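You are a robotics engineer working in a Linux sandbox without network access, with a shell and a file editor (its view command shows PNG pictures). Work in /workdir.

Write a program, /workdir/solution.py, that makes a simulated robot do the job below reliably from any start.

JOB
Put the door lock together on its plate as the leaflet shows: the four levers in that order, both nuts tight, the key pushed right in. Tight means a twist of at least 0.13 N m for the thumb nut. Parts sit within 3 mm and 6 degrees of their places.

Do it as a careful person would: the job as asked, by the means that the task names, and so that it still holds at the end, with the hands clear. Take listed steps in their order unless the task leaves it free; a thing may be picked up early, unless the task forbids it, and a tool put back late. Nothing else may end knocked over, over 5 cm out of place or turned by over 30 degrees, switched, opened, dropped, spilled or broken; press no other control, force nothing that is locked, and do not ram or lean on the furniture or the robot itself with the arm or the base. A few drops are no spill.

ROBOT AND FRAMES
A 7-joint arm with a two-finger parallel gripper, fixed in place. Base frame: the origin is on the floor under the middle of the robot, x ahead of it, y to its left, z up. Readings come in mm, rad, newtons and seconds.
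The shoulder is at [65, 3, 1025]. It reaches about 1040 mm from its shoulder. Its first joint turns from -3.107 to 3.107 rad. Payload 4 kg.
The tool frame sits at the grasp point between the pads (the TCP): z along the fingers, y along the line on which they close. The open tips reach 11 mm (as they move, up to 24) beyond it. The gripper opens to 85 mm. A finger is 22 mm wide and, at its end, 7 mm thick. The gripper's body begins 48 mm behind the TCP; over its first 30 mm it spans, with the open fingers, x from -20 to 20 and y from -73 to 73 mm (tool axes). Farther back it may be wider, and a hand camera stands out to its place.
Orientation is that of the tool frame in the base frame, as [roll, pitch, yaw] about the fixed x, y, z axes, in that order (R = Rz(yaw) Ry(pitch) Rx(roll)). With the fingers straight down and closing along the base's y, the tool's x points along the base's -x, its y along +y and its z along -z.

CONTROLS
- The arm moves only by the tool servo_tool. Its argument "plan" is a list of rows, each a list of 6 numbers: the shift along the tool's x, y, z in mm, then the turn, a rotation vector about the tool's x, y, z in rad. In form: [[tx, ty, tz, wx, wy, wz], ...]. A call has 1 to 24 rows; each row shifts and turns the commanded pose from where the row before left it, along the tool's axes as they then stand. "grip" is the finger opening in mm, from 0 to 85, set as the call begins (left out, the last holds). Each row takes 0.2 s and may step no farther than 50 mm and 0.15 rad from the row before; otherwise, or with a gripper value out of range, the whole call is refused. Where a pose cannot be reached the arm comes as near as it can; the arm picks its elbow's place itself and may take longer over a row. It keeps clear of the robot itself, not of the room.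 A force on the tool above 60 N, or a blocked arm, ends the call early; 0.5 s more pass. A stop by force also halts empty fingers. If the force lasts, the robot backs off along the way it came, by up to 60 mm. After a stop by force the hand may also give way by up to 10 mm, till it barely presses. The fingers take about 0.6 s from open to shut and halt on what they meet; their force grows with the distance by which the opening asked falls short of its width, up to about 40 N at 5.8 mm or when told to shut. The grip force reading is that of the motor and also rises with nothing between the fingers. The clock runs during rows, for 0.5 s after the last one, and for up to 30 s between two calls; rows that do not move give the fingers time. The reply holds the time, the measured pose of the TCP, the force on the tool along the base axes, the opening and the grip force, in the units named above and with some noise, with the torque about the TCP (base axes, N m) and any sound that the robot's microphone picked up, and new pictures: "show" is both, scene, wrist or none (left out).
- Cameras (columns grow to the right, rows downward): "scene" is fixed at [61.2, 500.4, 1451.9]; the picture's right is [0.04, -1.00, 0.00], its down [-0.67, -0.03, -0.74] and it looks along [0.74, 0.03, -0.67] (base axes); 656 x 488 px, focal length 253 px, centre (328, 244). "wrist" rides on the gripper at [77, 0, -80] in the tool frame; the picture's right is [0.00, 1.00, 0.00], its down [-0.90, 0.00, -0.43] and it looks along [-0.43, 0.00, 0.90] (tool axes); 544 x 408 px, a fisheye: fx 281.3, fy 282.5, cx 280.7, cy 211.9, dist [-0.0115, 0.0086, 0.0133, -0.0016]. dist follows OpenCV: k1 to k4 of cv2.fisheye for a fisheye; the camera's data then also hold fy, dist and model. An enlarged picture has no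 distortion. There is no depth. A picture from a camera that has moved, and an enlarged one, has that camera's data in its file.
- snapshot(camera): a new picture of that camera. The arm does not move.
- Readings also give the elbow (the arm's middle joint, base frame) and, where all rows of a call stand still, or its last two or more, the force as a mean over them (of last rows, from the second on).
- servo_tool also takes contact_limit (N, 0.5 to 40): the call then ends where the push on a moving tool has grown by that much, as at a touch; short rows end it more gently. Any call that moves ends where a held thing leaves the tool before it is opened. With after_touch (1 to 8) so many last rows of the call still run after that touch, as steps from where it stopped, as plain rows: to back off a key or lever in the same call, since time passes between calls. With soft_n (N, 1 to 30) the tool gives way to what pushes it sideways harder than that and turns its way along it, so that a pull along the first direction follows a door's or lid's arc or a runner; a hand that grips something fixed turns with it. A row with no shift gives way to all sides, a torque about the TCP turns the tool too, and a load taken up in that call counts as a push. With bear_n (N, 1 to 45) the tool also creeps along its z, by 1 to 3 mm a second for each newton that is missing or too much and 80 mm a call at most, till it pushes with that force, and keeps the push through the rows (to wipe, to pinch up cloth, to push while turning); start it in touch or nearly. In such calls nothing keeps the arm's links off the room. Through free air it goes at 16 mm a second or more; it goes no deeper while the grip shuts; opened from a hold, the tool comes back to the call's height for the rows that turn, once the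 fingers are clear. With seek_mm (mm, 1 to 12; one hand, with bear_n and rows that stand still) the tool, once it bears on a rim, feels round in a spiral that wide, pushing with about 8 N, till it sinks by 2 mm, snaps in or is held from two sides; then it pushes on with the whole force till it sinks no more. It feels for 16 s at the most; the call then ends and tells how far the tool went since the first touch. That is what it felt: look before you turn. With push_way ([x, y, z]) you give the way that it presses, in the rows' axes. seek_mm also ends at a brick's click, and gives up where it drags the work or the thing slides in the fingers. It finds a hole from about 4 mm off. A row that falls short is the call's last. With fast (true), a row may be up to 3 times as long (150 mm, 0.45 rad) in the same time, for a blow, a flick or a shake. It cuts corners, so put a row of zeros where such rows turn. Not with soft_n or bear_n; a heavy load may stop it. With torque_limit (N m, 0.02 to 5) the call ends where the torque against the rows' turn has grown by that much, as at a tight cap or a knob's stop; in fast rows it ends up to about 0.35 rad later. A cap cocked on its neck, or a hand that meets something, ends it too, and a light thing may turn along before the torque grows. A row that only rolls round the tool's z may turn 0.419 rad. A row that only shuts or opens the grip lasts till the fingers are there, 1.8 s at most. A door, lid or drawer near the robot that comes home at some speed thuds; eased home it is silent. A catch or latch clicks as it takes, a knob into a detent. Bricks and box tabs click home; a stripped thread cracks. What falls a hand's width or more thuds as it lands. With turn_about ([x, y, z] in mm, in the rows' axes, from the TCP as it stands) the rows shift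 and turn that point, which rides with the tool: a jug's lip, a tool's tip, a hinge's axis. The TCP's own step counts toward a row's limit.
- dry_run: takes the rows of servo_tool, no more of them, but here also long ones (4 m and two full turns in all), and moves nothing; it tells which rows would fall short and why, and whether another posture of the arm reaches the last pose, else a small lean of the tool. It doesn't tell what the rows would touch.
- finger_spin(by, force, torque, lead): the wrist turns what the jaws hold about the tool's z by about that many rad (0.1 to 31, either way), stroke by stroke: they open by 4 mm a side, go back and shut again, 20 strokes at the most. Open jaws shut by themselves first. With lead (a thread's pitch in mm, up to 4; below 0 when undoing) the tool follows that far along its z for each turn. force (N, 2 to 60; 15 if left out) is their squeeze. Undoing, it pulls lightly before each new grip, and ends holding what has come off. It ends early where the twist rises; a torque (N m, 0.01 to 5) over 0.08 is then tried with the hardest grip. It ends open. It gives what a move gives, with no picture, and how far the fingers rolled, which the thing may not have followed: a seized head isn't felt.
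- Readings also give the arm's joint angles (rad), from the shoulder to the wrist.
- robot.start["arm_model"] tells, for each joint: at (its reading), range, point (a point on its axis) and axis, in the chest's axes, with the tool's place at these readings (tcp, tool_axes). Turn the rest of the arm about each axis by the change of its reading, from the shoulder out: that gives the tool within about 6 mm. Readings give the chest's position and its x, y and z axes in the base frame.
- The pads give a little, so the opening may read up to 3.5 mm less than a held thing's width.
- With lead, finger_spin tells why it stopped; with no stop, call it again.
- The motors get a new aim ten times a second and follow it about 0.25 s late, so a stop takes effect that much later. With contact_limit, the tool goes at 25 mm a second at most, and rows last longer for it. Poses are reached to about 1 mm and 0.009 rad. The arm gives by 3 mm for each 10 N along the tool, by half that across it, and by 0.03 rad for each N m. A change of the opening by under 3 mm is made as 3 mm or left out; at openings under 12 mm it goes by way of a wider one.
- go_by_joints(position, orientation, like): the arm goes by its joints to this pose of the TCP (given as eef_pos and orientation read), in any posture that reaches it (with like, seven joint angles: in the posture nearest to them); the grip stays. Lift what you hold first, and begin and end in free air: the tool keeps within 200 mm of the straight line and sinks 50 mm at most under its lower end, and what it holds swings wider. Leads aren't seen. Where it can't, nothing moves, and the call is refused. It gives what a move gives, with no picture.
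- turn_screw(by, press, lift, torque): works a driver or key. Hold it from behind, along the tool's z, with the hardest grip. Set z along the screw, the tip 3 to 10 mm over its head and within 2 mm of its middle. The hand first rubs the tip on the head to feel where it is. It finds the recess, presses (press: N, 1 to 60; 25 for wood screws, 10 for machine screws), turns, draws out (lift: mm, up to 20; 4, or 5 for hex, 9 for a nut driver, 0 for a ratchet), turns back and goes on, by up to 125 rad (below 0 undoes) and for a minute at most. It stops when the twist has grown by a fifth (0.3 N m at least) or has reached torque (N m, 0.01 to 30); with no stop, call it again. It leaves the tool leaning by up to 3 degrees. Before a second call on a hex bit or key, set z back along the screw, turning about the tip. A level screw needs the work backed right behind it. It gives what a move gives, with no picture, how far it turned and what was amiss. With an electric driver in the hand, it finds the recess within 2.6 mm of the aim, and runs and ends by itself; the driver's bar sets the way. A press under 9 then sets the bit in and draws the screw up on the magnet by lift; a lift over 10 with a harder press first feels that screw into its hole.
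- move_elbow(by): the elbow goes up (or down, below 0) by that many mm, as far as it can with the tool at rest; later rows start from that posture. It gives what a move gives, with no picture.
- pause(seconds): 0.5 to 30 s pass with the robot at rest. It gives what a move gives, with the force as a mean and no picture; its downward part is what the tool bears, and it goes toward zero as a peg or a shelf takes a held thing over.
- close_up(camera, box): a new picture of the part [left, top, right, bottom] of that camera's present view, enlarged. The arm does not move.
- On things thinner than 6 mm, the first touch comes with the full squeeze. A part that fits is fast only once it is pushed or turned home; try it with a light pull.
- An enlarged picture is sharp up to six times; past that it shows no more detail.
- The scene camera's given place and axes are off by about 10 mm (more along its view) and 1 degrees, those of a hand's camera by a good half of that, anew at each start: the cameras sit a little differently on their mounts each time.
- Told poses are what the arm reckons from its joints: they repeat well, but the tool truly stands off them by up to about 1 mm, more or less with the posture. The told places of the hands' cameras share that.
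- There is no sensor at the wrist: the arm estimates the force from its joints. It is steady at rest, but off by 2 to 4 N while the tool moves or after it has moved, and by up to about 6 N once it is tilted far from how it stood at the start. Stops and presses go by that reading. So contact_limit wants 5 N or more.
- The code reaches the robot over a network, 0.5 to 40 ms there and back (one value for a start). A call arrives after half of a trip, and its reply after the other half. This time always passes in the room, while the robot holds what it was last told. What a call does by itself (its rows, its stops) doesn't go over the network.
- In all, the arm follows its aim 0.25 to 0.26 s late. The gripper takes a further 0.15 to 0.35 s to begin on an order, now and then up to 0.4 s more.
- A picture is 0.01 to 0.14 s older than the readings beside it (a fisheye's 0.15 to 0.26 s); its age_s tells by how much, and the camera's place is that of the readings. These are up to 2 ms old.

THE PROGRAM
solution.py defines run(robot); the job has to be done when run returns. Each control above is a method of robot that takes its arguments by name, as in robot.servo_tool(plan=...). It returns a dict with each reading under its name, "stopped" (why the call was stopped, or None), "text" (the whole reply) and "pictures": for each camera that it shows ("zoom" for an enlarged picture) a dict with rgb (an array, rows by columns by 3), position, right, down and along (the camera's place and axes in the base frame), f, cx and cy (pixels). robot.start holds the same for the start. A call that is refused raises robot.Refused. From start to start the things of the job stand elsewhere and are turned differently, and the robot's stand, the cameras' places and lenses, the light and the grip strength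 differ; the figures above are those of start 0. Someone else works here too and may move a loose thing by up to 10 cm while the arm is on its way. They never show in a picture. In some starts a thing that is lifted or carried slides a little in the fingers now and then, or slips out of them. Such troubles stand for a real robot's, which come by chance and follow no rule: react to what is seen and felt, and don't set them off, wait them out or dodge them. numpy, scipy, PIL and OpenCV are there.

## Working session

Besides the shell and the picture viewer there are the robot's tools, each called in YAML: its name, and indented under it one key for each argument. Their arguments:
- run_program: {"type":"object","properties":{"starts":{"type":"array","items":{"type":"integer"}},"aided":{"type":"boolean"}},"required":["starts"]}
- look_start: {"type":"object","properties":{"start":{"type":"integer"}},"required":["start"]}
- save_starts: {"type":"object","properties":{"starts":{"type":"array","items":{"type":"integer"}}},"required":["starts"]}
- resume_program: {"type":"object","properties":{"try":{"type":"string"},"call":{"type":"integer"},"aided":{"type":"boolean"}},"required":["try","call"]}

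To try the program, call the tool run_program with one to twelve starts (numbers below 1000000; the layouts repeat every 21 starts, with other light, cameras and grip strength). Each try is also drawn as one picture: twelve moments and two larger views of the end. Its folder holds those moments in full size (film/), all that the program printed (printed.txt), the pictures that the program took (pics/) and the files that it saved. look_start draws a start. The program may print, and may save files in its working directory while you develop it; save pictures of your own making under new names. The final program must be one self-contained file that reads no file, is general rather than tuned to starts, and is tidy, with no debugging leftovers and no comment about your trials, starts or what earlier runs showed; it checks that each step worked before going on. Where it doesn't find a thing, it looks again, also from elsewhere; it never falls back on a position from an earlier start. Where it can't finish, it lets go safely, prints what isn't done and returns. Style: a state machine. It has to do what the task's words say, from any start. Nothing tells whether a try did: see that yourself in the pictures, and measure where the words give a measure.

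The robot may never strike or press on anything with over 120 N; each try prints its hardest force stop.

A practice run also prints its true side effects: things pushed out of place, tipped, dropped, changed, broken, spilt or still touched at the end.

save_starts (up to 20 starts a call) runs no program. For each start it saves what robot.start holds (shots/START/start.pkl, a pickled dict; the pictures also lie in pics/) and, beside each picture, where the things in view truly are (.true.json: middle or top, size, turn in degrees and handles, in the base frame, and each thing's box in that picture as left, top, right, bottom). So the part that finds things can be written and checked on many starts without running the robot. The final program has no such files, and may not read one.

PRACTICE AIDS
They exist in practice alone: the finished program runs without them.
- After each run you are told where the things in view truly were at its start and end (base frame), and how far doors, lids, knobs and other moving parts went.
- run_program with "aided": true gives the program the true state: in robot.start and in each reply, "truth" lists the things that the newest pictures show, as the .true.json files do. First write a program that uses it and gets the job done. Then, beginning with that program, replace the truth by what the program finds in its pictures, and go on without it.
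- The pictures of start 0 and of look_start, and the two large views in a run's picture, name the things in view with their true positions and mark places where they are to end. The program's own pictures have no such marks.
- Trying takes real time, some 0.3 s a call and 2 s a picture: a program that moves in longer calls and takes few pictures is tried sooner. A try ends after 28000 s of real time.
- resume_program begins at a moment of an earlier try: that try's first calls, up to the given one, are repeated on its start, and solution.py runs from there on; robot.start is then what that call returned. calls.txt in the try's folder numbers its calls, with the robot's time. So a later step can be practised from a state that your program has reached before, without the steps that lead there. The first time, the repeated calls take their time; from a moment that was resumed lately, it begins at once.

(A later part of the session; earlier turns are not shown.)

```bash
cd /workdir && ls && wc -l src/*.py && cat src/a_geometry.py src/b_models.py
```

```text
dev
pics
runs
shots
solution.py
src
start0
  151 src/a_geometry.py
  195 src/b_models.py
  275 src/c_vision.py
  127 src/d_parts.py
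  129 src/e_arm.py
  162 src/f_bench.py
  334 src/g_job.py
 1373 total
"""Assembles the lever door lock on its plate, as its leaflet shows.

The hand camera does the measuring.  The program finds the plate, calibrates the camera's mount on it and
then runs a state machine over the leaflet's steps: find the part, pick it up, measure it in the fingers,
line it up, put it in, check it.  Lengths are in mm and poses are 4 x 4 matrices in the base frame.
The lock's frame has its origin on top of the steel plate, x toward the bolt's head and y toward the pins.
"""
import collections
import contextlib
import enum
import itertools

import cv2
import numpy as np
from scipy.spatial.transform import Rotation

UP = np.array([0.0, 0.0, 1.0])


# ------------------------------------------------------------------------------------------ geometry

def shift(x=0.0, y=0.0, z=0.0):
    pose = np.eye(4)
    pose[:3, 3] = x, y, z
    return pose


def turn(axis, degrees):
    pose = np.eye(4)
    c, s = np.cos(np.radians(degrees)), np.sin(np.radians(degrees))
    i, j = {'x': (1, 2), 'y': (2, 0), 'z': (0, 1)}[axis]
    pose[i, i], pose[i, j], pose[j, i], pose[j, j] = c, -s, s, c
    return pose


def twist(steps):
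    """Poses from rows of a shift and a rotation vector."""
    steps = np.asarray(steps, float)
    poses = np.zeros(steps.shape[:-1] + (4, 4))
    poses[..., :3, :3] = Rotation.from_rotvec(steps[..., 3:]).as_matrix()
    poses[..., :3, 3] = steps[..., :3]
    poses[..., 3, 3] = 1
    return poses


def untwist(pose):
    return np.r_[pose[:3, 3], Rotation.from_matrix(pose[:3, :3]).as_rotvec()]


def inverse(pose):
    out = np.eye(4)
    out[:3, :3] = pose[:3, :3].T
    out[:3, 3] = -pose[:3, :3].T @ pose[:3, 3]
    return out


def carry(pose, points):
    return points @ np.swapaxes(pose[..., :3, :3], -1, -2) + (pose[:3, 3] if pose.ndim == 2 else pose[:, None, :3, 3])


def raised(pose, height):
    return shift(z=height) @ pose


def unit(vectors):
    return vectors / np.maximum(np.linalg.norm(vectors, axis=-1, keepdims=True), 1e-9)


def wrap(degrees):
    return (degrees + 180) % 360 - 180


def angle_between(a, b):
    return np.degrees(np.arccos(np.clip(unit(a) @ unit(b), -1, 1)))


def swing(a, b):
    """The shortest turn that takes direction a to direction b."""
    return twist(np.r_[0, 0, 0, unit(np.cross(a, b)) * np.radians(angle_between(a, b))])


def heading(pose):
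    return np.degrees(np.arctan2(pose[1, 0], pose[0, 0]))


DOWN = turn('x', 180)


class Boxes:
    """A set of oriented boxes."""

    def __init__(self, centres=(), halves=(), axes=()):
        self.centres = np.reshape(centres, (-1, 3)).astype(float)
        self.halves = np.reshape(halves, (-1, 3)).astype(float)
        self.axes = np.reshape(axes, (-1, 3, 3)).astype(float)

    @staticmethod
    def of(*spans):
        """From rows of x from, x to, y from, y to, z from, z to."""
        spans = np.reshape(spans, (-1, 3, 2))
        return Boxes(spans.mean(2), np.abs(np.diff(spans, axis=2)) / 2, [np.eye(3)] * len(spans))

    @staticmethod
    def post(x, y, radius, bottom, top):
        """An upright cylinder, as an octagon."""
        slab = Boxes.of((-radius, radius, -0.41 * radius, 0.41 * radius, bottom, top))
        return sum((slab.at(shift(x, y) @ turn('z', a)) for a in (0, 45, 90, 135)), Boxes())

    def __add__(self, other):
        return Boxes(np.r_[self.centres, other.centres], np.r_[self.halves, other.halves], np.r_[self.axes, other.axes])

    def at(self, pose):
        return Boxes(carry(pose, self.centres), self.halves, pose[:3, :3] @ self.axes)

    def part(self, which):
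        return Boxes(self.centres[which], self.halves[which], self.axes[which])

    def grown(self, by):
        return Boxes(self.centres, np.maximum(self.halves + by, 0.01), self.axes)

    def corners(self):
        signs = np.array(list(itertools.product((-1, 1), repeat=3)))
        return (self.centres[:, None] + (signs * self.halves[:, None]) @ self.axes.swapaxes(1, 2)).reshape(-1, 3)

    def gap(self, other, enough=25.0):
        """A lower bound of the distance to the other boxes; below zero where they overlap."""
        if not len(self.centres) or not len(other.centres):
            return enough
        offset = np.einsum('ijk,jkl->ijl', self.centres[:, None] - other.centres, other.axes)
        rough = np.linalg.norm(np.maximum(np.abs(offset) - other.halves, 0), axis=2)
        i, j = np.nonzero(rough - np.linalg.norm(self.halves, axis=1)[:, None] < enough)
        if not len(i):
            return enough
        mine, theirs = self.axes[i].swapaxes(1, 2), other.axes[j].swapaxes(1, 2)
        ways = unit(np.concatenate([mine, theirs, np.cross(mine[:, :, None], theirs[:, None]).reshape(-1, 9, 3)], 1))
        gaps = (np.abs(ways @ (self.centres[i] - other.centres[j])[..., None])
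                - np.abs(ways @ self.axes[i]) @ self.halves[i][..., None]
                - np.abs(ways @ other.axes[j]) @ other.halves[j][..., None])[..., 0]
        gaps[np.linalg.norm(ways, axis=2) < 0.5] = -np.inf
        return min(enough, gaps.max(1).min())

    def hide(self, eye, points):
        """Which points lie behind a box, seen from the eye."""
        start = np.einsum('jk,jkl->jl', eye - self.centres, self.axes)
        way = np.einsum('ik,jkl->ijl', points - eye, self.axes)
        way[np.abs(way) < 1e-9] = 1e-9
        a, b = (-self.halves - start) / way, (self.halves - start) / way
        enter, leave = np.minimum(a, b).max(2), np.maximum(a, b).min(2)
        return ((enter < leave) & (enter < 1) & (leave > 0)).any(1)


# -------------------------------------------------------------------------------- shapes of the things

def arc(x, y, radius, start=0, stop=360):
    angles = np.radians(np.linspace(start, stop, max(3, int(abs(stop - start) / 15)) + 1))
    return np.c_[x + radius * np.cos(angles), y + radius * np.sin(angles)]


def circle(x, y, radius):
    return arc(x, y, radius)[:-1]


def slot(left, right, radius):
    return np.r_[arc(right, 0, radius, -90, 90), arc(left, 0, radius, 90, 270)]


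def rounded(left, right, half, radius):
    x, y = (right - radius, left + radius), half - radius
    return np.r_[arc(x[0], y, radius, 0, 90), arc(x[1], y, radius, 90, 180),
                 arc(x[1], -y, radius, 180, 270), arc(x[0], -y, radius, 270, 360)]


def along(outline, spacing):
    """Evenly spaced points of a closed outline, and its direction at each."""
    outline = np.asarray(outline, float)
    sides = np.roll(outline, -1, 0) - outline
    ends = np.r_[0, np.cumsum(np.linalg.norm(sides, axis=1))]
    count = max(12, int(ends[-1] / spacing))
    places = (np.arange(count) + 0.5) * ends[-1] / count
    i = np.searchsorted(ends, places) - 1
    return outline[i] + unit(sides[i]) * (places - ends[i])[:, None], unit(sides[i])


class Shape:
    """The edges of a thing, for finding its pose in pictures; boxes enclose it, and solid ones hide its far edges."""

    def __init__(self, boxes, solid=None):
        self.boxes, self.solid = boxes, boxes if solid is None else solid
        self.points, self.tangents, self.faces, self.sides = (np.zeros((0, 3)) for _ in range(4))
        self.heights, self.bores, self.rods = np.zeros(0), np.zeros(0), []

    def rim(self, outline, z, other_z, hole=False, spacing=1.5, pose=np.eye(4), keep=None):
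        """The edge at height z of a wall that follows a counter-clockwise outline and ends at other_z."""
        flat, way = along(outline, spacing)
        if keep:
            flat, way = flat[keep(*flat.T)], way[keep(*flat.T)]
        count, rotation = len(flat), pose[:3, :3].T
        side = np.c_[way[:, 1], -way[:, 0], np.zeros(count)] * (-1 if hole else 1)
        self.points = np.r_[self.points, carry(pose, np.c_[flat, np.full(count, z)])]
        self.tangents = np.r_[self.tangents, np.c_[way, np.zeros(count)] @ rotation]
        self.faces = np.r_[self.faces, np.tile(UP * np.sign(z - other_z), (count, 1)) @ rotation]
        self.sides = np.r_[self.sides, side @ rotation]
        self.heights = np.r_[self.heights, np.full(count, abs(z - other_z))]
        self.bores = np.r_[self.bores, np.full(count, np.ptp(flat, axis=0).min() if hole else 1e6)]
        return self

    def wall(self, outline, bottom, top, **options):
        return self.rim(outline, top, bottom, **options).rim(outline, bottom, top, **options)

    def rod(self, x, y, radius, bottom, top, spacing=1.5):
        """An upright cylinder, whose outline depends on where it is seen from."""
        self.rods.append((np.array([x, y]), radius, np.arange(bottom + spacing / 2, top, spacing)))
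        return self

    def edges(self, eye):
        """Points, directions and outward normals of the edges that show from the eye, and which are outlines."""
        view = unit(eye - self.points)
        face, side = (view * self.faces).sum(1), (view * self.sides).sum(1)
        through = (side > 0) & (self.heights * (1 - face ** 2) < self.bores * side * -face)
        outline = np.where(face > 0, side * self.heights < 0.1, through & (side * self.heights >= 0.1))
        crease = (face > 0.1) & (side * self.heights > 0.9)
        shown = outline | crease
        outward = np.where((face > 0)[:, None], self.sides, self.faces)
        out = [(self.points[shown], self.tangents[shown], outward[shown], outline[shown])]
        for centre, radius, heights in self.rods:
            toward = eye[:2] - centre
            if np.linalg.norm(toward) < max(2 * radius, 0.2 * abs(eye[2] - heights.mean())):
                continue
            middle, spread = np.arctan2(toward[1], toward[0]), np.arccos(radius / np.linalg.norm(toward))
            for angle in (middle - spread, middle + spread):
                normals = np.tile([np.cos(angle), np.sin(angle), 0], (len(heights), 1))
                points = np.c_[centre + radius * normals[:, :2], heights]
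                out.append((points, np.tile(UP, (len(heights), 1)), normals, np.ones(len(heights), bool)))
        return [np.concatenate(column) for column in zip(*out)]


BENCH = -23.0
BENCH_TOP = ((-261, 450), (-224, 131))
PINS = ((-34.0, 12.5, 3.0, 1.8), (14.0, 12.5, 2.5, 1.25))
STUDS = ((-44.0, -14.0), (44.0, -14.0))
BUSH = (0.0, -12.0)
PIN_TOP, STUD_TOP = 20.7, 34.3
KEY_BLOCK = (265.0, -85.0, -20.0)


def plate_shape():
    boxes = Boxes.of((-88, 88, -50.5, 50.5, BENCH, -2.5), (-70, 58, -34, 34, -2.5, 0)) + Boxes.post(*BUSH, 6.2, 0, 5.3)
    shape = Shape(boxes).wall([(-69.9, -33.7), (57.8, -33.7), (57.8, 33.7), (-69.9, 33.7)], -2.5, 0, spacing=2.5)
    shape.rim(circle(*BUSH, 6.15), 5.3, 0).rim(circle(*BUSH, 3.8), 5.3, 0, hole=True)
    for x, y, radius, tip, top in [pin + (PIN_TOP,) for pin in PINS] + [stud + (3, 1.95, STUD_TOP) for stud in STUDS]:
        shape.rim(circle(x, y, tip), top, top - 30).rod(x, y, radius, 2, top - 3, 3)
        shape.boxes = shape.solid = shape.boxes + Boxes.of((x - radius, x + radius, y - radius, y + radius, 0, top))
    for x, y in itertools.product((-80, 80), (-42, 42)):
        shape.rim(circle(x, y, 3), -1.9, -2.5)
    return shape


def lever_outlines(belly, gate):
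    outer = [(-10, 4), (-10, -4), (-5, -10.5), (20, -10.5), (28, -10.5 - belly), (40, -10.5 - belly), (48, -10.5),
             (65, -10.5), (65, 10.5), (-5, 10.5)]
    return [np.array(outer), circle(0, 0, 3.7), slot(gate, gate + 10, 3.5)]


def lever_shape(belly, gate):
    outer, hole, gate = lever_outlines(belly, gate)
    shape = Shape(Boxes.of((-5, 65, -10.5, 10.5, 0, 3), (-10, -5, -6, 6, 0, 3), (25, 43, -10.5 - belly, -10.5, 0, 3)), Boxes())
    return shape.wall(outer, 0, 3).wall(hole, 0, 3, hole=True, spacing=1).wall(gate, 0, 3, hole=True, spacing=1)


def bolt_shape():
    boxes = Boxes.of((-12.8, 72, -10.4, 10.4, 0, 4), (72, 108.4, -10.4, 10.4, 0, 13))
    shape, outer = Shape(boxes, boxes.part([1])), rounded(-12.8, 108.4, 10.3, 1.5)
    shape.rim(outer, 0, 4).rim(outer, 3.9, 0, keep=lambda x, y: x < 71).rim(rounded(72.3, 107.8, 10.1, 1.5), 12.6, 4)
    for outline in (slot(-3, 3, 3.7), slot(45, 51, 3.3)):
        shape.wall(outline, 0, 3.9, hole=True, spacing=1)
    return shape


def cover_shape():
    shape = Shape(Boxes.of((-57, 57, -29, 29, 0, 25)))
    shape.rim(rounded(-57, 57, 29, 3), 25, 0, spacing=2.5)
    shape.rim(rounded(-57, 57, 29, 1), 0, 25, spacing=2.5, keep=lambda x, y: (x < 55) | (y < 0))
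    keyhole = np.r_[arc(*BUSH, 4.2, -57, 237), arc(0, -20.7, 2.3, 180, 360)]
    for outline in [circle(*stud, 3.6) for stud in STUDS] + [keyhole]:
        shape.rim(outline, 25, 24.9, hole=True, spacing=0.7)
    return shape


def sleeve_shape():
    shape = Shape(Boxes.post(0, 0, 7, 0, 22)).wall(circle(0, 0, 6.9), 0, 22, spacing=1).rod(0, 0, 6.9, 0, 22, 1)
    return shape.wall(circle(0, 0, 3.4), 0, 22, hole=True, spacing=0.7)


def nut_shape():
    body = Boxes.post(0, 0, 9.55, 0, 13.5)
    shape = Shape(body + Boxes.of((-3, 3, -3, 3, 13.5, 16)), body)
    return shape.wall(circle(0, 0, 9.55), 0.5, 13.5, spacing=1).rod(0, 0, 9.55, 0.5, 13.5, 1)


def key_shape():
    bow = shift(z=54) @ turn('x', 90)
    shape = Shape(Boxes.of((-13, 13, -1.7, 1.7, 41, 67), (-3.3, 3.3, -3.3, 3.3, 0, 41), (-1.5, 1.5, -10, 0, 4, 20)),
                  Boxes.of((-9, 9, -2.2, 2.2, 44, 52)) + Boxes.post(0, 0, 5.1, 39.5, 42))
    shape.wall(circle(0, 0, 13), -1.7, 1.7, pose=bow, spacing=1, keep=lambda x, y: y > -11.5)
    shape.wall(circle(0, 3, 4.3), -1.7, 1.7, pose=bow, hole=True, spacing=1)
    return shape.wall(circle(0, 0, 5), 40, 42, spacing=1).rod(0, 0, 3.3, 28, 38, 1)


def furniture():
    """What stands round the plate, in the lock's frame: bench, sill, leaflets, racks, key block and dresser."""
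    rails = [(x - 4, x + 4, -138, 92, BENCH, BENCH + 8) for x in (-206, -156)]
    rails += [(x - 4, x + 4, -149, -108, BENCH, BENCH + 8) for x in (-34, 38)]
    floors = [(-210, -152, -138, 92, BENCH, BENCH + 2), (-38, 42, -149, -108, BENCH, BENCH + 2)]
    fixed = [(-900, 1200, -228, 140, BENCH - 40, BENCH - 0.7), (-280, 1200, 134, 400, BENCH, 87), (-280, 1200, 118, 400, 68, 87)]
    others = [(243, 287, -108, -64, BENCH, BENCH + 30), (325, 700, -79, 79, BENCH, BENCH + 90)]
    leaflets = Boxes.of((-220, 900, 0, 60, 0, 330)).at(shift(0, 122, 87) @ turn('x', -24))
    return Boxes.of(*rails, *floors, *fixed, *others) + leaflets


def finger_reach(opening):
    """How far the fingertips stand beyond the TCP."""
    return np.sqrt(57.1 ** 2 - (opening / 2 - 6.2) ** 2) - 33.1


def fingers(opening, least=None):
    """The fingers at this opening, or all the room that they sweep down to the least opening."""
    least = opening if least is None else least
    inner, outer, tip, root = least / 2, opening / 2, finger_reach(least), finger_reach(opening)
    one = Boxes.of((-11, 11, inner, outer + 7, root - 38, tip), (-8, 8, outer + 7, outer + 13, root - 42, tip - 7),
                   (-19.5, 19.5, inner, outer + 31, root - 58, tip - 39),
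                   (-20, 20, 6 + inner / 2, 54 + outer / 2, -62, root - 58), (-20, 20, 0, 66 + outer / 4, -97, -62))
    return one + one.at(turn('z', 180))


def padded_hand(opening, least, sideways, ahead=0.0):
    """The hand with some air round it: a little at the fingertips and more farther back."""
    both = fingers(opening, least)
    return (both.part([0, 1, 5, 6]).grown((sideways, sideways, ahead)) + both.part([2, 3, 4, 7, 8, 9]).grown(3)
            + WRIST.grown(9))


WRIST = (Boxes.of((-19, 19, -25, 25, -65, -51), (-57, -30, -18, 18, -125, -87), (38, 101, -13, 13, -128, -86),
                  (38, 82, -50, 50, -177, -142), (-48, 48, -60, 60, -360, -255)) + Boxes.post(0, 0, 39, -260, -103))
PLATE = plate_shape()
```

```bash
cd /workdir && cat src/c_vision.py src/d_parts.py
```

```text
# -------------------------------------------------------------------------------------------- seeing

class Picture:
    """A picture of the hand camera, with the tool's pose and the fingers' opening at that moment."""

    def __init__(self, data, tool, opening, mount):
        self.data, self.tool, self.opening, self.mount = data, tool, opening, mount
        self.rgb = np.ascontiguousarray(data['rgb'])
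        self.size = np.array(self.rgb.shape[1::-1])
        self.image = cv2.GaussianBlur(np.sqrt(self.rgb.astype(np.float32) * 255), (0, 0), 0.8)
        self.hand = (fingers(opening).grown(0.8) + WRIST.part(slice(0, 1))).at(tool)

    @property
    def camera(self):
        return self.tool @ self.mount

    def project(self, points, camera=None):
        """Pixels of points in the base frame."""
        camera = self.camera if camera is None else camera
        local = (points - camera[:3, 3]) @ camera[:3, :3]
        data = self.data
        if data.get('model') == 'fisheye':
            radius = np.maximum(np.hypot(local[..., 0], local[..., 1]), 1e-9)
            angle = np.minimum(np.arctan2(radius, local[..., 2]), 1.6)
            scale = angle * np.polyval(np.r_[np.array(data['dist'])[::-1], 1], angle ** 2) / radius
        else:
            scale = 1 / np.maximum(local[..., 2], 1.0)
        return local[..., :2] * scale[..., None] * (data['f'], data.get('fy', data['f'])) + (data['cx'], data['cy'])

    def inside(self, pixels, border=3):
        within = ((pixels > border) & (pixels < self.size - 1 - border)).all(-1)
        if self.data.get('model') == 'fisheye':
            within &= np.linalg.norm(pixels - (self.data['cx'], self.data['cy']), axis=-1) < 1.05 * self.data['f']
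        return within

    def shows(self, points, blockers=Boxes()):
        return self.inside(self.project(points)) & ~(self.hand + blockers).hide(self.camera[:3, 3], points)

    def pixels_per_mm(self, point):
        return self.data['f'] / np.linalg.norm(point - self.camera[:3, 3])

    def edges_of(self, shape, pose, blockers):
        """The shape's edges that should show here, in the shape's own frame."""
        eye = carry(inverse(pose), self.camera[:3, 3])
        points, tangents, outward, outline = shape.edges(eye)
        shown = self.shows(carry(pose, points), blockers) & ~shape.solid.grown(-0.7).hide(eye, points + 0.5 * outward)
        return points[shown], tangents[shown], outward[shown], outline[shown]

    def normals(self, points, tangents):
        pixels = self.project(points)
        way = unit(self.project(points + 0.1 * tangents) - pixels)
        return pixels, np.stack([-way[..., 1], way[..., 0]], -1)

    def nearest_edges(self, pixels, normals, span):
        """How far along each normal the clearest edge lies, and whether there is one."""
        steps = np.arange(-span - 1, span + 1.01, 0.5)
        profile = sample(self.image, pixels[:, None] + steps[:, None] * normals[:, None])
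        slope = np.linalg.norm(profile[:, 2:] - profile[:, :-2], axis=2)
        peaks = (slope[:, 1:-1] >= slope[:, :-2]) & (slope[:, 1:-1] >= slope[:, 2:])
        best = (peaks * np.sqrt(slope[:, 1:-1]) * (1 - 0.6 * (steps[2:-2] / (span + 1)) ** 2)).argmax(1)
        rows = np.arange(len(pixels))
        before, peak, after = (slope[rows, best + k] for k in range(3))
        offset = steps[best + 2] + 0.25 * np.clip((before - after) / np.minimum(before - 2 * peak + after, -1e-6), -2, 2)
        return offset, peaks[rows, best] & (peak > 3.0)

    def edge_maps(self, zoom):
        """How clearly an edge across each of eight directions shows near each pixel of a smaller copy."""
        image = cv2.resize(self.image, None, fx=zoom, fy=zoom, interpolation=cv2.INTER_AREA)
        dx, dy = cv2.Sobel(image, -1, 1, 0, scale=0.125), cv2.Sobel(image, -1, 0, 1, scale=0.125)
        xx, xy, yy = (dx * dx).sum(2), (dx * dy).sum(2), (dy * dy).sum(2)
        maps = []
        for angle in np.arange(8) * np.pi / 8:
            c, s = np.cos(angle), np.sin(angle)
            power = np.maximum(c * c * xx + 2 * c * s * xy + s * s * yy, 0).astype(np.float32)
            clear = power / (power + 16) * (power / (xx + yy + 1e-6)) ** 3
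            maps.append(cv2.GaussianBlur(cv2.dilate(clear, np.ones((2, 2), np.uint8)), (0, 0), 0.8))
        return np.array(maps)

    def search(self, shape, poses, radius, blockers=Boxes()):
        """Slides each pose over its level plane to where the picture's edges suit it best; gives (score, pose) for each."""
        zoom = min(1.0, 1.3 / self.pixels_per_mm(poses[0][:3, 3]))
        reach = int(np.ceil(radius * 1.3))
        maps = np.pad(self.edge_maps(zoom), ((0, 0), (reach, reach + 1), (reach, reach + 1)))
        windows = np.lib.stride_tricks.sliding_window_view(maps, (2 * reach + 1,) * 2, axis=(1, 2))
        found = []
        for pose in poses:
            points, tangents, _, outline = self.edges_of(shape, pose, blockers)
            if outline.sum() < 12:
                found.append((0.0, pose))
                continue
            pixels, normals = self.normals(carry(pose, points[outline]), tangents[outline] @ pose[:3, :3].T)
            way = np.round(np.arctan2(normals[:, 1], normals[:, 0]) * 8 / np.pi).astype(int) % 8
            columns, rows = np.round((pixels + 0.5) * zoom).astype(int).T
            scores = windows[way, rows, columns].mean(0)
            best = np.array(np.unravel_index(scores.argmax(), scores.shape))[::-1] - reach
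            middle = carry(pose, points.mean(0))
            slopes = (self.project(middle + np.eye(3)[:2]) - self.project(middle)) * zoom
            found.append((float(scores.max()), shift(*np.linalg.solve(slopes.T, best)) @ pose))
        return found


def best_of(scored):
    return max(scored, key=lambda item: item[0])


def sample(image, pixels):
    pixels = pixels.astype(np.float32)
    return cv2.remap(image, pixels[..., 0], pixels[..., 1], cv2.INTER_LINEAR, borderMode=cv2.BORDER_REPLICATE)


def fit_edges(shape, pictures, poses_at, prior, spans, blockers=Boxes(), start=None):
    """Moves a shape until its edges lie on those of the pictures.

    poses_at(x) gives the shape's pose for each picture and the camera's mount, for unknowns x that are expected
    within prior of zero.  Returns x and the share of the shape's outline that was found in place.
    """
    x, share = np.zeros(len(prior)) if start is None else start, 0.0
    for span in spans:
        poses, mount = poses_at(x)
        matches, weight, outlines = [], [], []
        for index, (picture, pose) in enumerate(zip(pictures, poses)):
            picture.mount = mount
            points, tangents, _, outline = picture.edges_of(shape, pose, blockers)
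            if len(points):
                scale = picture.pixels_per_mm(pose[:3, 3])
                pixels, normals = picture.normals(carry(pose, points), tangents @ pose[:3, :3].T)
                offset, found = picture.nearest_edges(pixels, normals, max(1.5, span * scale))
                matches.append((index, points, pixels + offset[:, None] * normals, normals / scale))
                weight.extend(found * np.where(outline, 1.0, 0.5))
                outlines.extend(outline)
        if sum(outlines) < 20:
            return x, 0.0

        def misses(x):
            poses, mount = poses_at(x)
            return np.concatenate([((pictures[i].project(carry(poses[i], points), pictures[i].tool @ mount) - targets)
                                    * normals).sum(1) for i, points, targets, normals in matches])

        weight, miss, step = np.array(weight), misses(x), np.zeros(len(x))
        slopes = np.stack([(misses(x + nudge) - miss) / 1e-3 for nudge in np.diag(prior * 1e-3)], 1)
        for _ in range(6):
            trust = weight / (1 + ((miss + slopes @ step) / max(0.12, span / 4)) ** 2) / 0.6 ** 2
            step = -np.linalg.solve(slopes.T @ (slopes * trust[:, None]) + np.eye(len(x)),
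                                    slopes.T @ (miss * trust) + x / prior)
        x = x + step * prior
        share = ((np.abs(miss + slopes @ step) < max(0.3, span / 2)) & (weight > 0))[outlines].mean()
    return x, share


def fit_pose(shape, pictures, pose, prior, spans=(2.5, 2.0, 1.5, 1.0, 0.6, 0.5), blockers=Boxes()):
    """The shape's pose near the given one, and how well it fits.

    prior holds the expected errors in mm and degrees, in the shape's own axes.  As the arm's told pose is a little
    off in each posture, every further picture may be shifted slightly against the first.
    """
    mount, pivot = pictures[0].mount, shift(*shape.points.mean(0))
    prior = np.r_[prior[:3], np.radians(prior[3:]), np.full(3 * len(pictures) - 3, 0.4)]

    def poses_at(x):
        first = pose @ pivot @ twist(x[:6]) @ inverse(pivot)
        return [first] + [shift(*offset) @ first for offset in x[6:].reshape(-1, 3)], mount

    x, share = fit_edges(shape, pictures, poses_at, prior, spans, blockers)
    return poses_at(x)[0][0], share


class TopView:
    """A picture laid flat on a level plane: frame is the plane's pose, area its x and y ranges."""

    def __init__(self, picture, frame, area, scale, blockers=Boxes()):
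        self.frame, self.area, self.scale, self.eye = frame, area, scale, picture.camera[:3, 3]
        x, y = np.meshgrid(np.arange(area[0], area[1], 1 / scale), np.arange(area[2], area[3], 1 / scale))
        points = carry(frame, np.stack([x, y, 0 * x], -1))
        self.rgb = sample(picture.rgb, picture.project(points)).astype(np.float32)
        sparse = points[::4, ::4]
        shown = picture.shows(sparse.reshape(-1, 3), blockers + picture.hand.grown(1.5)).reshape(sparse.shape[:2])
        self.valid = np.repeat(np.repeat(shown, 4, 0), 4, 1)[:x.shape[0], :x.shape[1]].astype(np.float32)

    def stamp(self, outlines, degrees, size, grow=0.0):
        """A mask of the first outline less the others, turned about its origin."""
        masks = []
        for outline in outlines:
            points = np.asarray(outline) @ turn('z', degrees)[:2, :2].T * self.scale + size
            masks.append(cv2.fillPoly(np.zeros((2 * size + 1,) * 2, np.uint8), [np.round(points * 16).astype(np.int32)], 1, shift=4))
        mask = masks[0] * (sum(masks[1:]) == 0)
        disc = cv2.getStructuringElement(cv2.MORPH_ELLIPSE, (2 * int(round(abs(grow) * self.scale)) + 1,) * 2)
        return (cv2.dilate if grow > 0 else cv2.erode)(mask.astype(np.uint8), disc).astype(np.float32)

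    def mean_under(self, values, mask):
        """The mean of the values under the mask at each place, and the share of the mask that is in view."""
        seen = cv2.filter2D(self.valid, -1, mask, borderType=cv2.BORDER_CONSTANT)
        total = cv2.filter2D(values * self.valid, -1, mask, borderType=cv2.BORDER_CONSTANT)
        return total / np.maximum(seen, 1), seen / mask.sum()

    def peaks(self, scores, angles, least, apart, most):
        """The best places of a score map, as (score, pose)."""
        found, scores = [], scores.copy()
        while len(found) < most and scores.max() > least:
            row, column = np.unravel_index(scores.argmax(), scores.shape)
            place = shift(self.area[0] + column / self.scale, self.area[2] + row / self.scale)
            found.append((float(scores[row, column]), self.frame @ place @ turn('z', angles[row, column])))
            cv2.circle(scores, (int(column), int(row)), int(apart * self.scale), -1, -1)
        return found


def plate_candidates(picture, height):
    """Places where a grey rectangle of the plate's size lies within a wooden frame, the likeliest first."""
    view = TopView(picture, shift(z=height), (-500, 950, -950, 950), 0.4)
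    grey = np.clip(np.log((view.rgb[..., 2] + 4) / (view.rgb[..., 0] + 4)), -1, 0.4)
    steel, board = [rounded(-64, 64, 34, 1)], [rounded(-82, 82, 50, 1), rounded(-67, 67, 37, 1)]
    scores, angles = np.full(grey.shape, -1, np.float32), np.zeros(grey.shape)
    for degrees in range(0, 180, 6):
        score, seen = 0, 1
        for sign, mask in ((1, view.stamp(steel, degrees, 42, -3)), (-1, view.stamp(board, degrees, 42))):
            mean, share = view.mean_under(grey, mask)
            score = score + sign * mean - np.sqrt(np.maximum(view.mean_under(grey ** 2, mask)[0] - mean ** 2, 0))
            seen = np.minimum(seen, share)
        better = (score > scores) & (seen > 0.6)
        scores[better], angles[better] = score[better], degrees
    return view.peaks(scores, angles, 0.15, 80, 3)


def tint(rgb):
    """Red against green, blue against green, and brightness, as logarithms."""
    red, green, blue = np.moveaxis(np.log(rgb + 4.0), -1, 0)
    return np.stack([red - green, blue - green, green], -1)


def part_candidates(picture, lock, kinds):
    """Places that have a kind's colour, against the bench's wood, in the kind's outline: (score, kind, pose)."""
    level, eye = 12, carry(inverse(lock), picture.camera[:3, 3])
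    bench = eye[:2, None] + (np.array(BENCH_TOP) - eye[:2, None]) * (1 - level / (eye[2] - BENCH))
    view = TopView(picture, raised(lock, BENCH + level), bench.ravel(), 0.5)
    if not view.valid.any():
        return []
    tints = tint(view.rgb)
    tints -= np.median(tints[view.valid > 0], 0)
    found = []
    for kind in kinds:
        likeness = (view.valid / (1 + (((tints - kind.tint) / kind.spread) ** 2).sum(2) ** 2)).astype(np.float32)
        scores, angles = np.zeros(likeness.shape, np.float32), np.zeros(likeness.shape)
        size = int((np.abs(kind.outline).max() + 22) * view.scale)
        for degrees in [0] if kind.is_round else range(0, 180, 10):
            inner = view.stamp([kind.outline], degrees, size, -2)
            outer = view.stamp([kind.outline], degrees, size, 14) - view.stamp([kind.outline], degrees, size, 6)
            score = cv2.filter2D(likeness, -1, inner / inner.sum() - outer / outer.sum(), borderType=cv2.BORDER_CONSTANT)
            angles[score > scores] = degrees
            scores = np.maximum(score, scores)
        peaks = view.peaks(scores, angles, 0.25, np.abs(kind.outline).max() + 10, 8 if kind.is_round else 3)
        found += [(score, kind, pose) for score, pose in peaks]
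    return found


def locate(kind, pictures, guesses, radius, blockers, prior=(3, 3, 3, 12, 8, 4)):
    """The pose near one of the guesses that suits the pictures best, as (share, pose)."""
    searches = [picture.search(kind.shape, guesses, radius, blockers) for picture in pictures]
    fits = []
    tried = []
    for found in sorted(zip(*searches), key=lambda found: -sum(score for score, _ in found)):
        pose = found[0][1]
        if len(tried) == 6 or any(np.linalg.norm(untwist(inverse(other) @ pose)[3:]) < 0.14 for other in tried):
            continue
        tried.append(pose)
        middle = carry(pose, kind.middle)
        normal, target = 1e-3 * np.eye(3), 1e-3 * middle
        for picture, (_, seen) in zip(pictures, found):
            ray = unit(carry(seen, kind.middle) - picture.camera[:3, 3])
            across = np.eye(3) - np.outer(ray, ray)
            normal, target = normal + across, target + across @ picture.camera[:3, 3]
        pose = shift(*(np.linalg.solve(normal, target) - middle)) @ pose
        pose, share = fit_pose(kind.shape, pictures, pose, prior, blockers=blockers)
        fits.append((share - 0.08 * (pose[2, 2] < 0.7), pose))
    return best_of(fits)


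# ----------------------------------------------------------------------------------------- the parts

Grasp = collections.namedtuple('Grasp', 'cost pose width')
Step = collections.namedtuple('Step', 'name kind seat hover lifts')
TILTS = (0, 10, -10, 20, -20, 30, -30, 45, -45, 60, -60)
EVERY_WAY = range(0, 360, 15)


def pinches(cost, centre, width, band, yaws, lowest, tilts=TILTS):
    """Grasps whose pads close on a point of a part, in the part's frame.

    band holds the heights between which the part offers its sides, yaws the ways that the tool may face,
    and lowest the heights that the fingertips may reach down to, the best first.
    """
    across, back = np.meshgrid(np.linspace(-11, 11, 23), np.linspace(0, 36, 73))
    pad = np.c_[across.ravel(), np.zeros(across.size), finger_reach(width) - back.ravel()]
    grasps = []
    for tilt, (rank, low) in itertools.product(tilts, enumerate(lowest)):
        pose = turn('y', tilt) @ DOWN
        points = carry(pose, pad)
        height = low - points[:, 2].min()
        touching = points[(points[:, 2] + height > band[0]) & (points[:, 2] + height < band[1])]
        pose[:3, 3] = -touching[:, 0].mean(), 0, height
        grasps += [Grasp(cost + extra + abs(tilt) / 10 + rank, shift(*centre) @ turn('z', yaw) @ pose, width)
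                   for yaw, extra in yaws]
    return grasps


class Kind:
    """A sort of part: how it looks, how it may lie and how it may be taken.

    tint is its colour against the bench's, outline its rough shape from above, and rests holds the turns
    in which it may lie, the usual one first.
    """

    def __init__(self, name, shape, tint, spread, outline, grasps, rests=(np.eye(4),), is_round=False):
        self.name, self.shape, self.tint, self.spread, self.outline = name, shape, tint, spread, outline
        self.grasps = sorted(grasps, key=lambda grasp: grasp.cost)
        self.rests, self.is_round = rests, is_round
        corners = shape.boxes.corners()
        self.middle = (corners.min(0) + corners.max(0)) / 2

    def guesses(self, place, yaw, floor):
        """Poses in which the part may lie over this place."""
        poses = []
        for index, rest in enumerate(self.rests):
            yaws = yaw + np.add.outer((0, 180), (0, -5, 5, -10, 10)).ravel()
            for angle in (range(0, 360, 15) if index else [yaw]) if self.is_round else yaws:
                pose = shift(*place[:2]) @ turn('z', angle) @ rest @ shift(*-self.middle)
                poses.append(raised(pose, floor - self.shape.boxes.at(pose).corners()[:, 2].min()))
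        return poses


class Thing:
    """A part and where it is."""

    def __init__(self, kind, pose, share=1.0):
        self.kind, self.pose, self.share = kind, pose, share

    @property
    def boxes(self):
        return self.kind.shape.boxes.at(self.pose)

    @property
    def middle(self):
        return carry(self.pose, self.kind.middle)


def lever(name, belly, gate, tint, spread):
    both, ends, depths = ((0, 0), (180, 0)), ((90, 0), (-90, 0)), (-2, -1.2, -0.5, 0.3)
    grasps = pinches(0, (34, -belly / 2), 21 + belly, (0, 3), both, depths, TILTS[:7])
    grasps += pinches(3, (8, 0), 21, (0, 3), both, depths, TILTS[:5]) + pinches(3, (58, 0), 21, (0, 3), both, depths, TILTS[:5])
    grasps += pinches(5, (27.5, 0), 75, (0, 3), ends, (-4, -2, -0.5))
    return Kind(name, lever_shape(belly, gate), tint, spread, rounded(-37, 37, 11, 3), grasps,
                [turn(*lean) for lean in (('x', 0), ('x', 27), ('x', -27), ('y', 10), ('y', -10), ('x', 180))])


def bolt():
    both = ((180, 0), (0, 1.5))
    grasps = pinches(2, (90, 0), 36, (5, 13), ((90, 0), (-90, 0)), (5, 7), TILTS[:7])
    for cost, place, top in ((0, 64, 4), (0.5, 72, 13), (1, 84, 13), (1.5, 98, 13), (3, 45, 4)):
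        grasps += pinches(cost, (place, 0), 20.8, (0, top), both, (0.7, -0.5) if top == 4 else (1.5, 4), TILTS[:7])
    for side in (-6, 6):
        grasps += pinches(2.5, (90, side), 36, (5, 13), ((90, 0), (-90, 0)), (5, 7), TILTS[:7])
    return Kind('bolt', bolt_shape(), (-0.14, 0.34, 0.25), (0.15, 0.16, 0.8), rounded(-60, 60, 10.5, 1), grasps)


def cover():
    grasps = [grasp for x in (0, 15, -15, 30, -30)
              for grasp in pinches(abs(x) / 12, (x, 0), 58, (0, 25), ((0, 0), (180, 0)), (6, 13), TILTS[:9])]
    return Kind('cover', cover_shape(), (-0.72, 0.1, -0.65), (0.25, 0.25, 0.7), rounded(-57, 57, 29, 3), grasps)


def sleeve():
    grasps = pinches(0, (0, 0), 14, (0, 22), [(yaw, 0) for yaw in EVERY_WAY], (7, 3, 12))
    return Kind('sleeve', sleeve_shape(), (0.04, -0.5, -0.1), (0.09, 0.28, 1.2), circle(0, 0, 8), grasps,
                (np.eye(4), turn('y', 90)), True)


def nut():
    grasps = pinches(0, (0, 0), 19, (0, 13.5), [(yaw, 0) for yaw in EVERY_WAY], (2.5, 5))
    return Kind('nut', nut_shape(), (0.03, -0.4, 0.15), (0.09, 0.22, 1.0), circle(0, 0, 10), grasps,
                (np.eye(4), turn('y', 90)), True)


def key():
    grasps = pinches(0, (0, 0), 3.4, (43, 67), ((0, 0), (180, 0)), (46,), TILTS[:7])
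    grasps += pinches(3, (0, 0), 26, (50, 58), ((90, 0), (-90, 0)), (46, 42))
    return Kind('key', key_shape(), (-0.14, 0.34, 0.2), (0.15, 0.2, 0.9), circle(0, 0, 7), grasps)


BOLT, COVER, SLEEVE, NUT, KEY = bolt(), cover(), sleeve(), nut(), key()
LEVERS = (lever('brass lever', 2, 45.1, (0.03, -0.4, 0.05), (0.08, 0.17, 0.7)),
          lever('blued lever', 5, 45.7, (-0.52, 0.85, -0.45), (0.25, 0.3, 0.9)),
          lever('copper lever', 4, 46.3, (0.48, -0.4, -0.5), (0.17, 0.25, 0.8)),
          lever('black lever', 3, 46.9, (-0.15, 0.35, -1.0), (0.15, 0.2, 0.5)))
KINDS = (BOLT, COVER) + LEVERS + (NUT, SLEEVE, KEY)
SIDES = ('left', 'right')
STEPS = ([Step('bolt', BOLT, shift(*PINS[0][:2]), 27, (0.5, 7))]
         + [Step(kind.name, kind, shift(*PINS[0][:2], height), 27 - height, (1, 16.5 - height))
            for height, kind in zip((4, 7, 10, 13), LEVERS)]
         + [Step(side + ' sleeve', SLEEVE, shift(*stud), 41, (1, 8)) for side, stud in zip(SIDES, STUDS)]
         + [Step('cover', COVER, shift(), 41, (0.3, 3))]
         + [Step(side + ' nut', NUT, shift(*stud, 25), 16, (3, 4)) for side, stud in zip(SIDES, STUDS)]
         + [Step('key', KEY, shift(*BUSH), 32, (-1, 0))])
```

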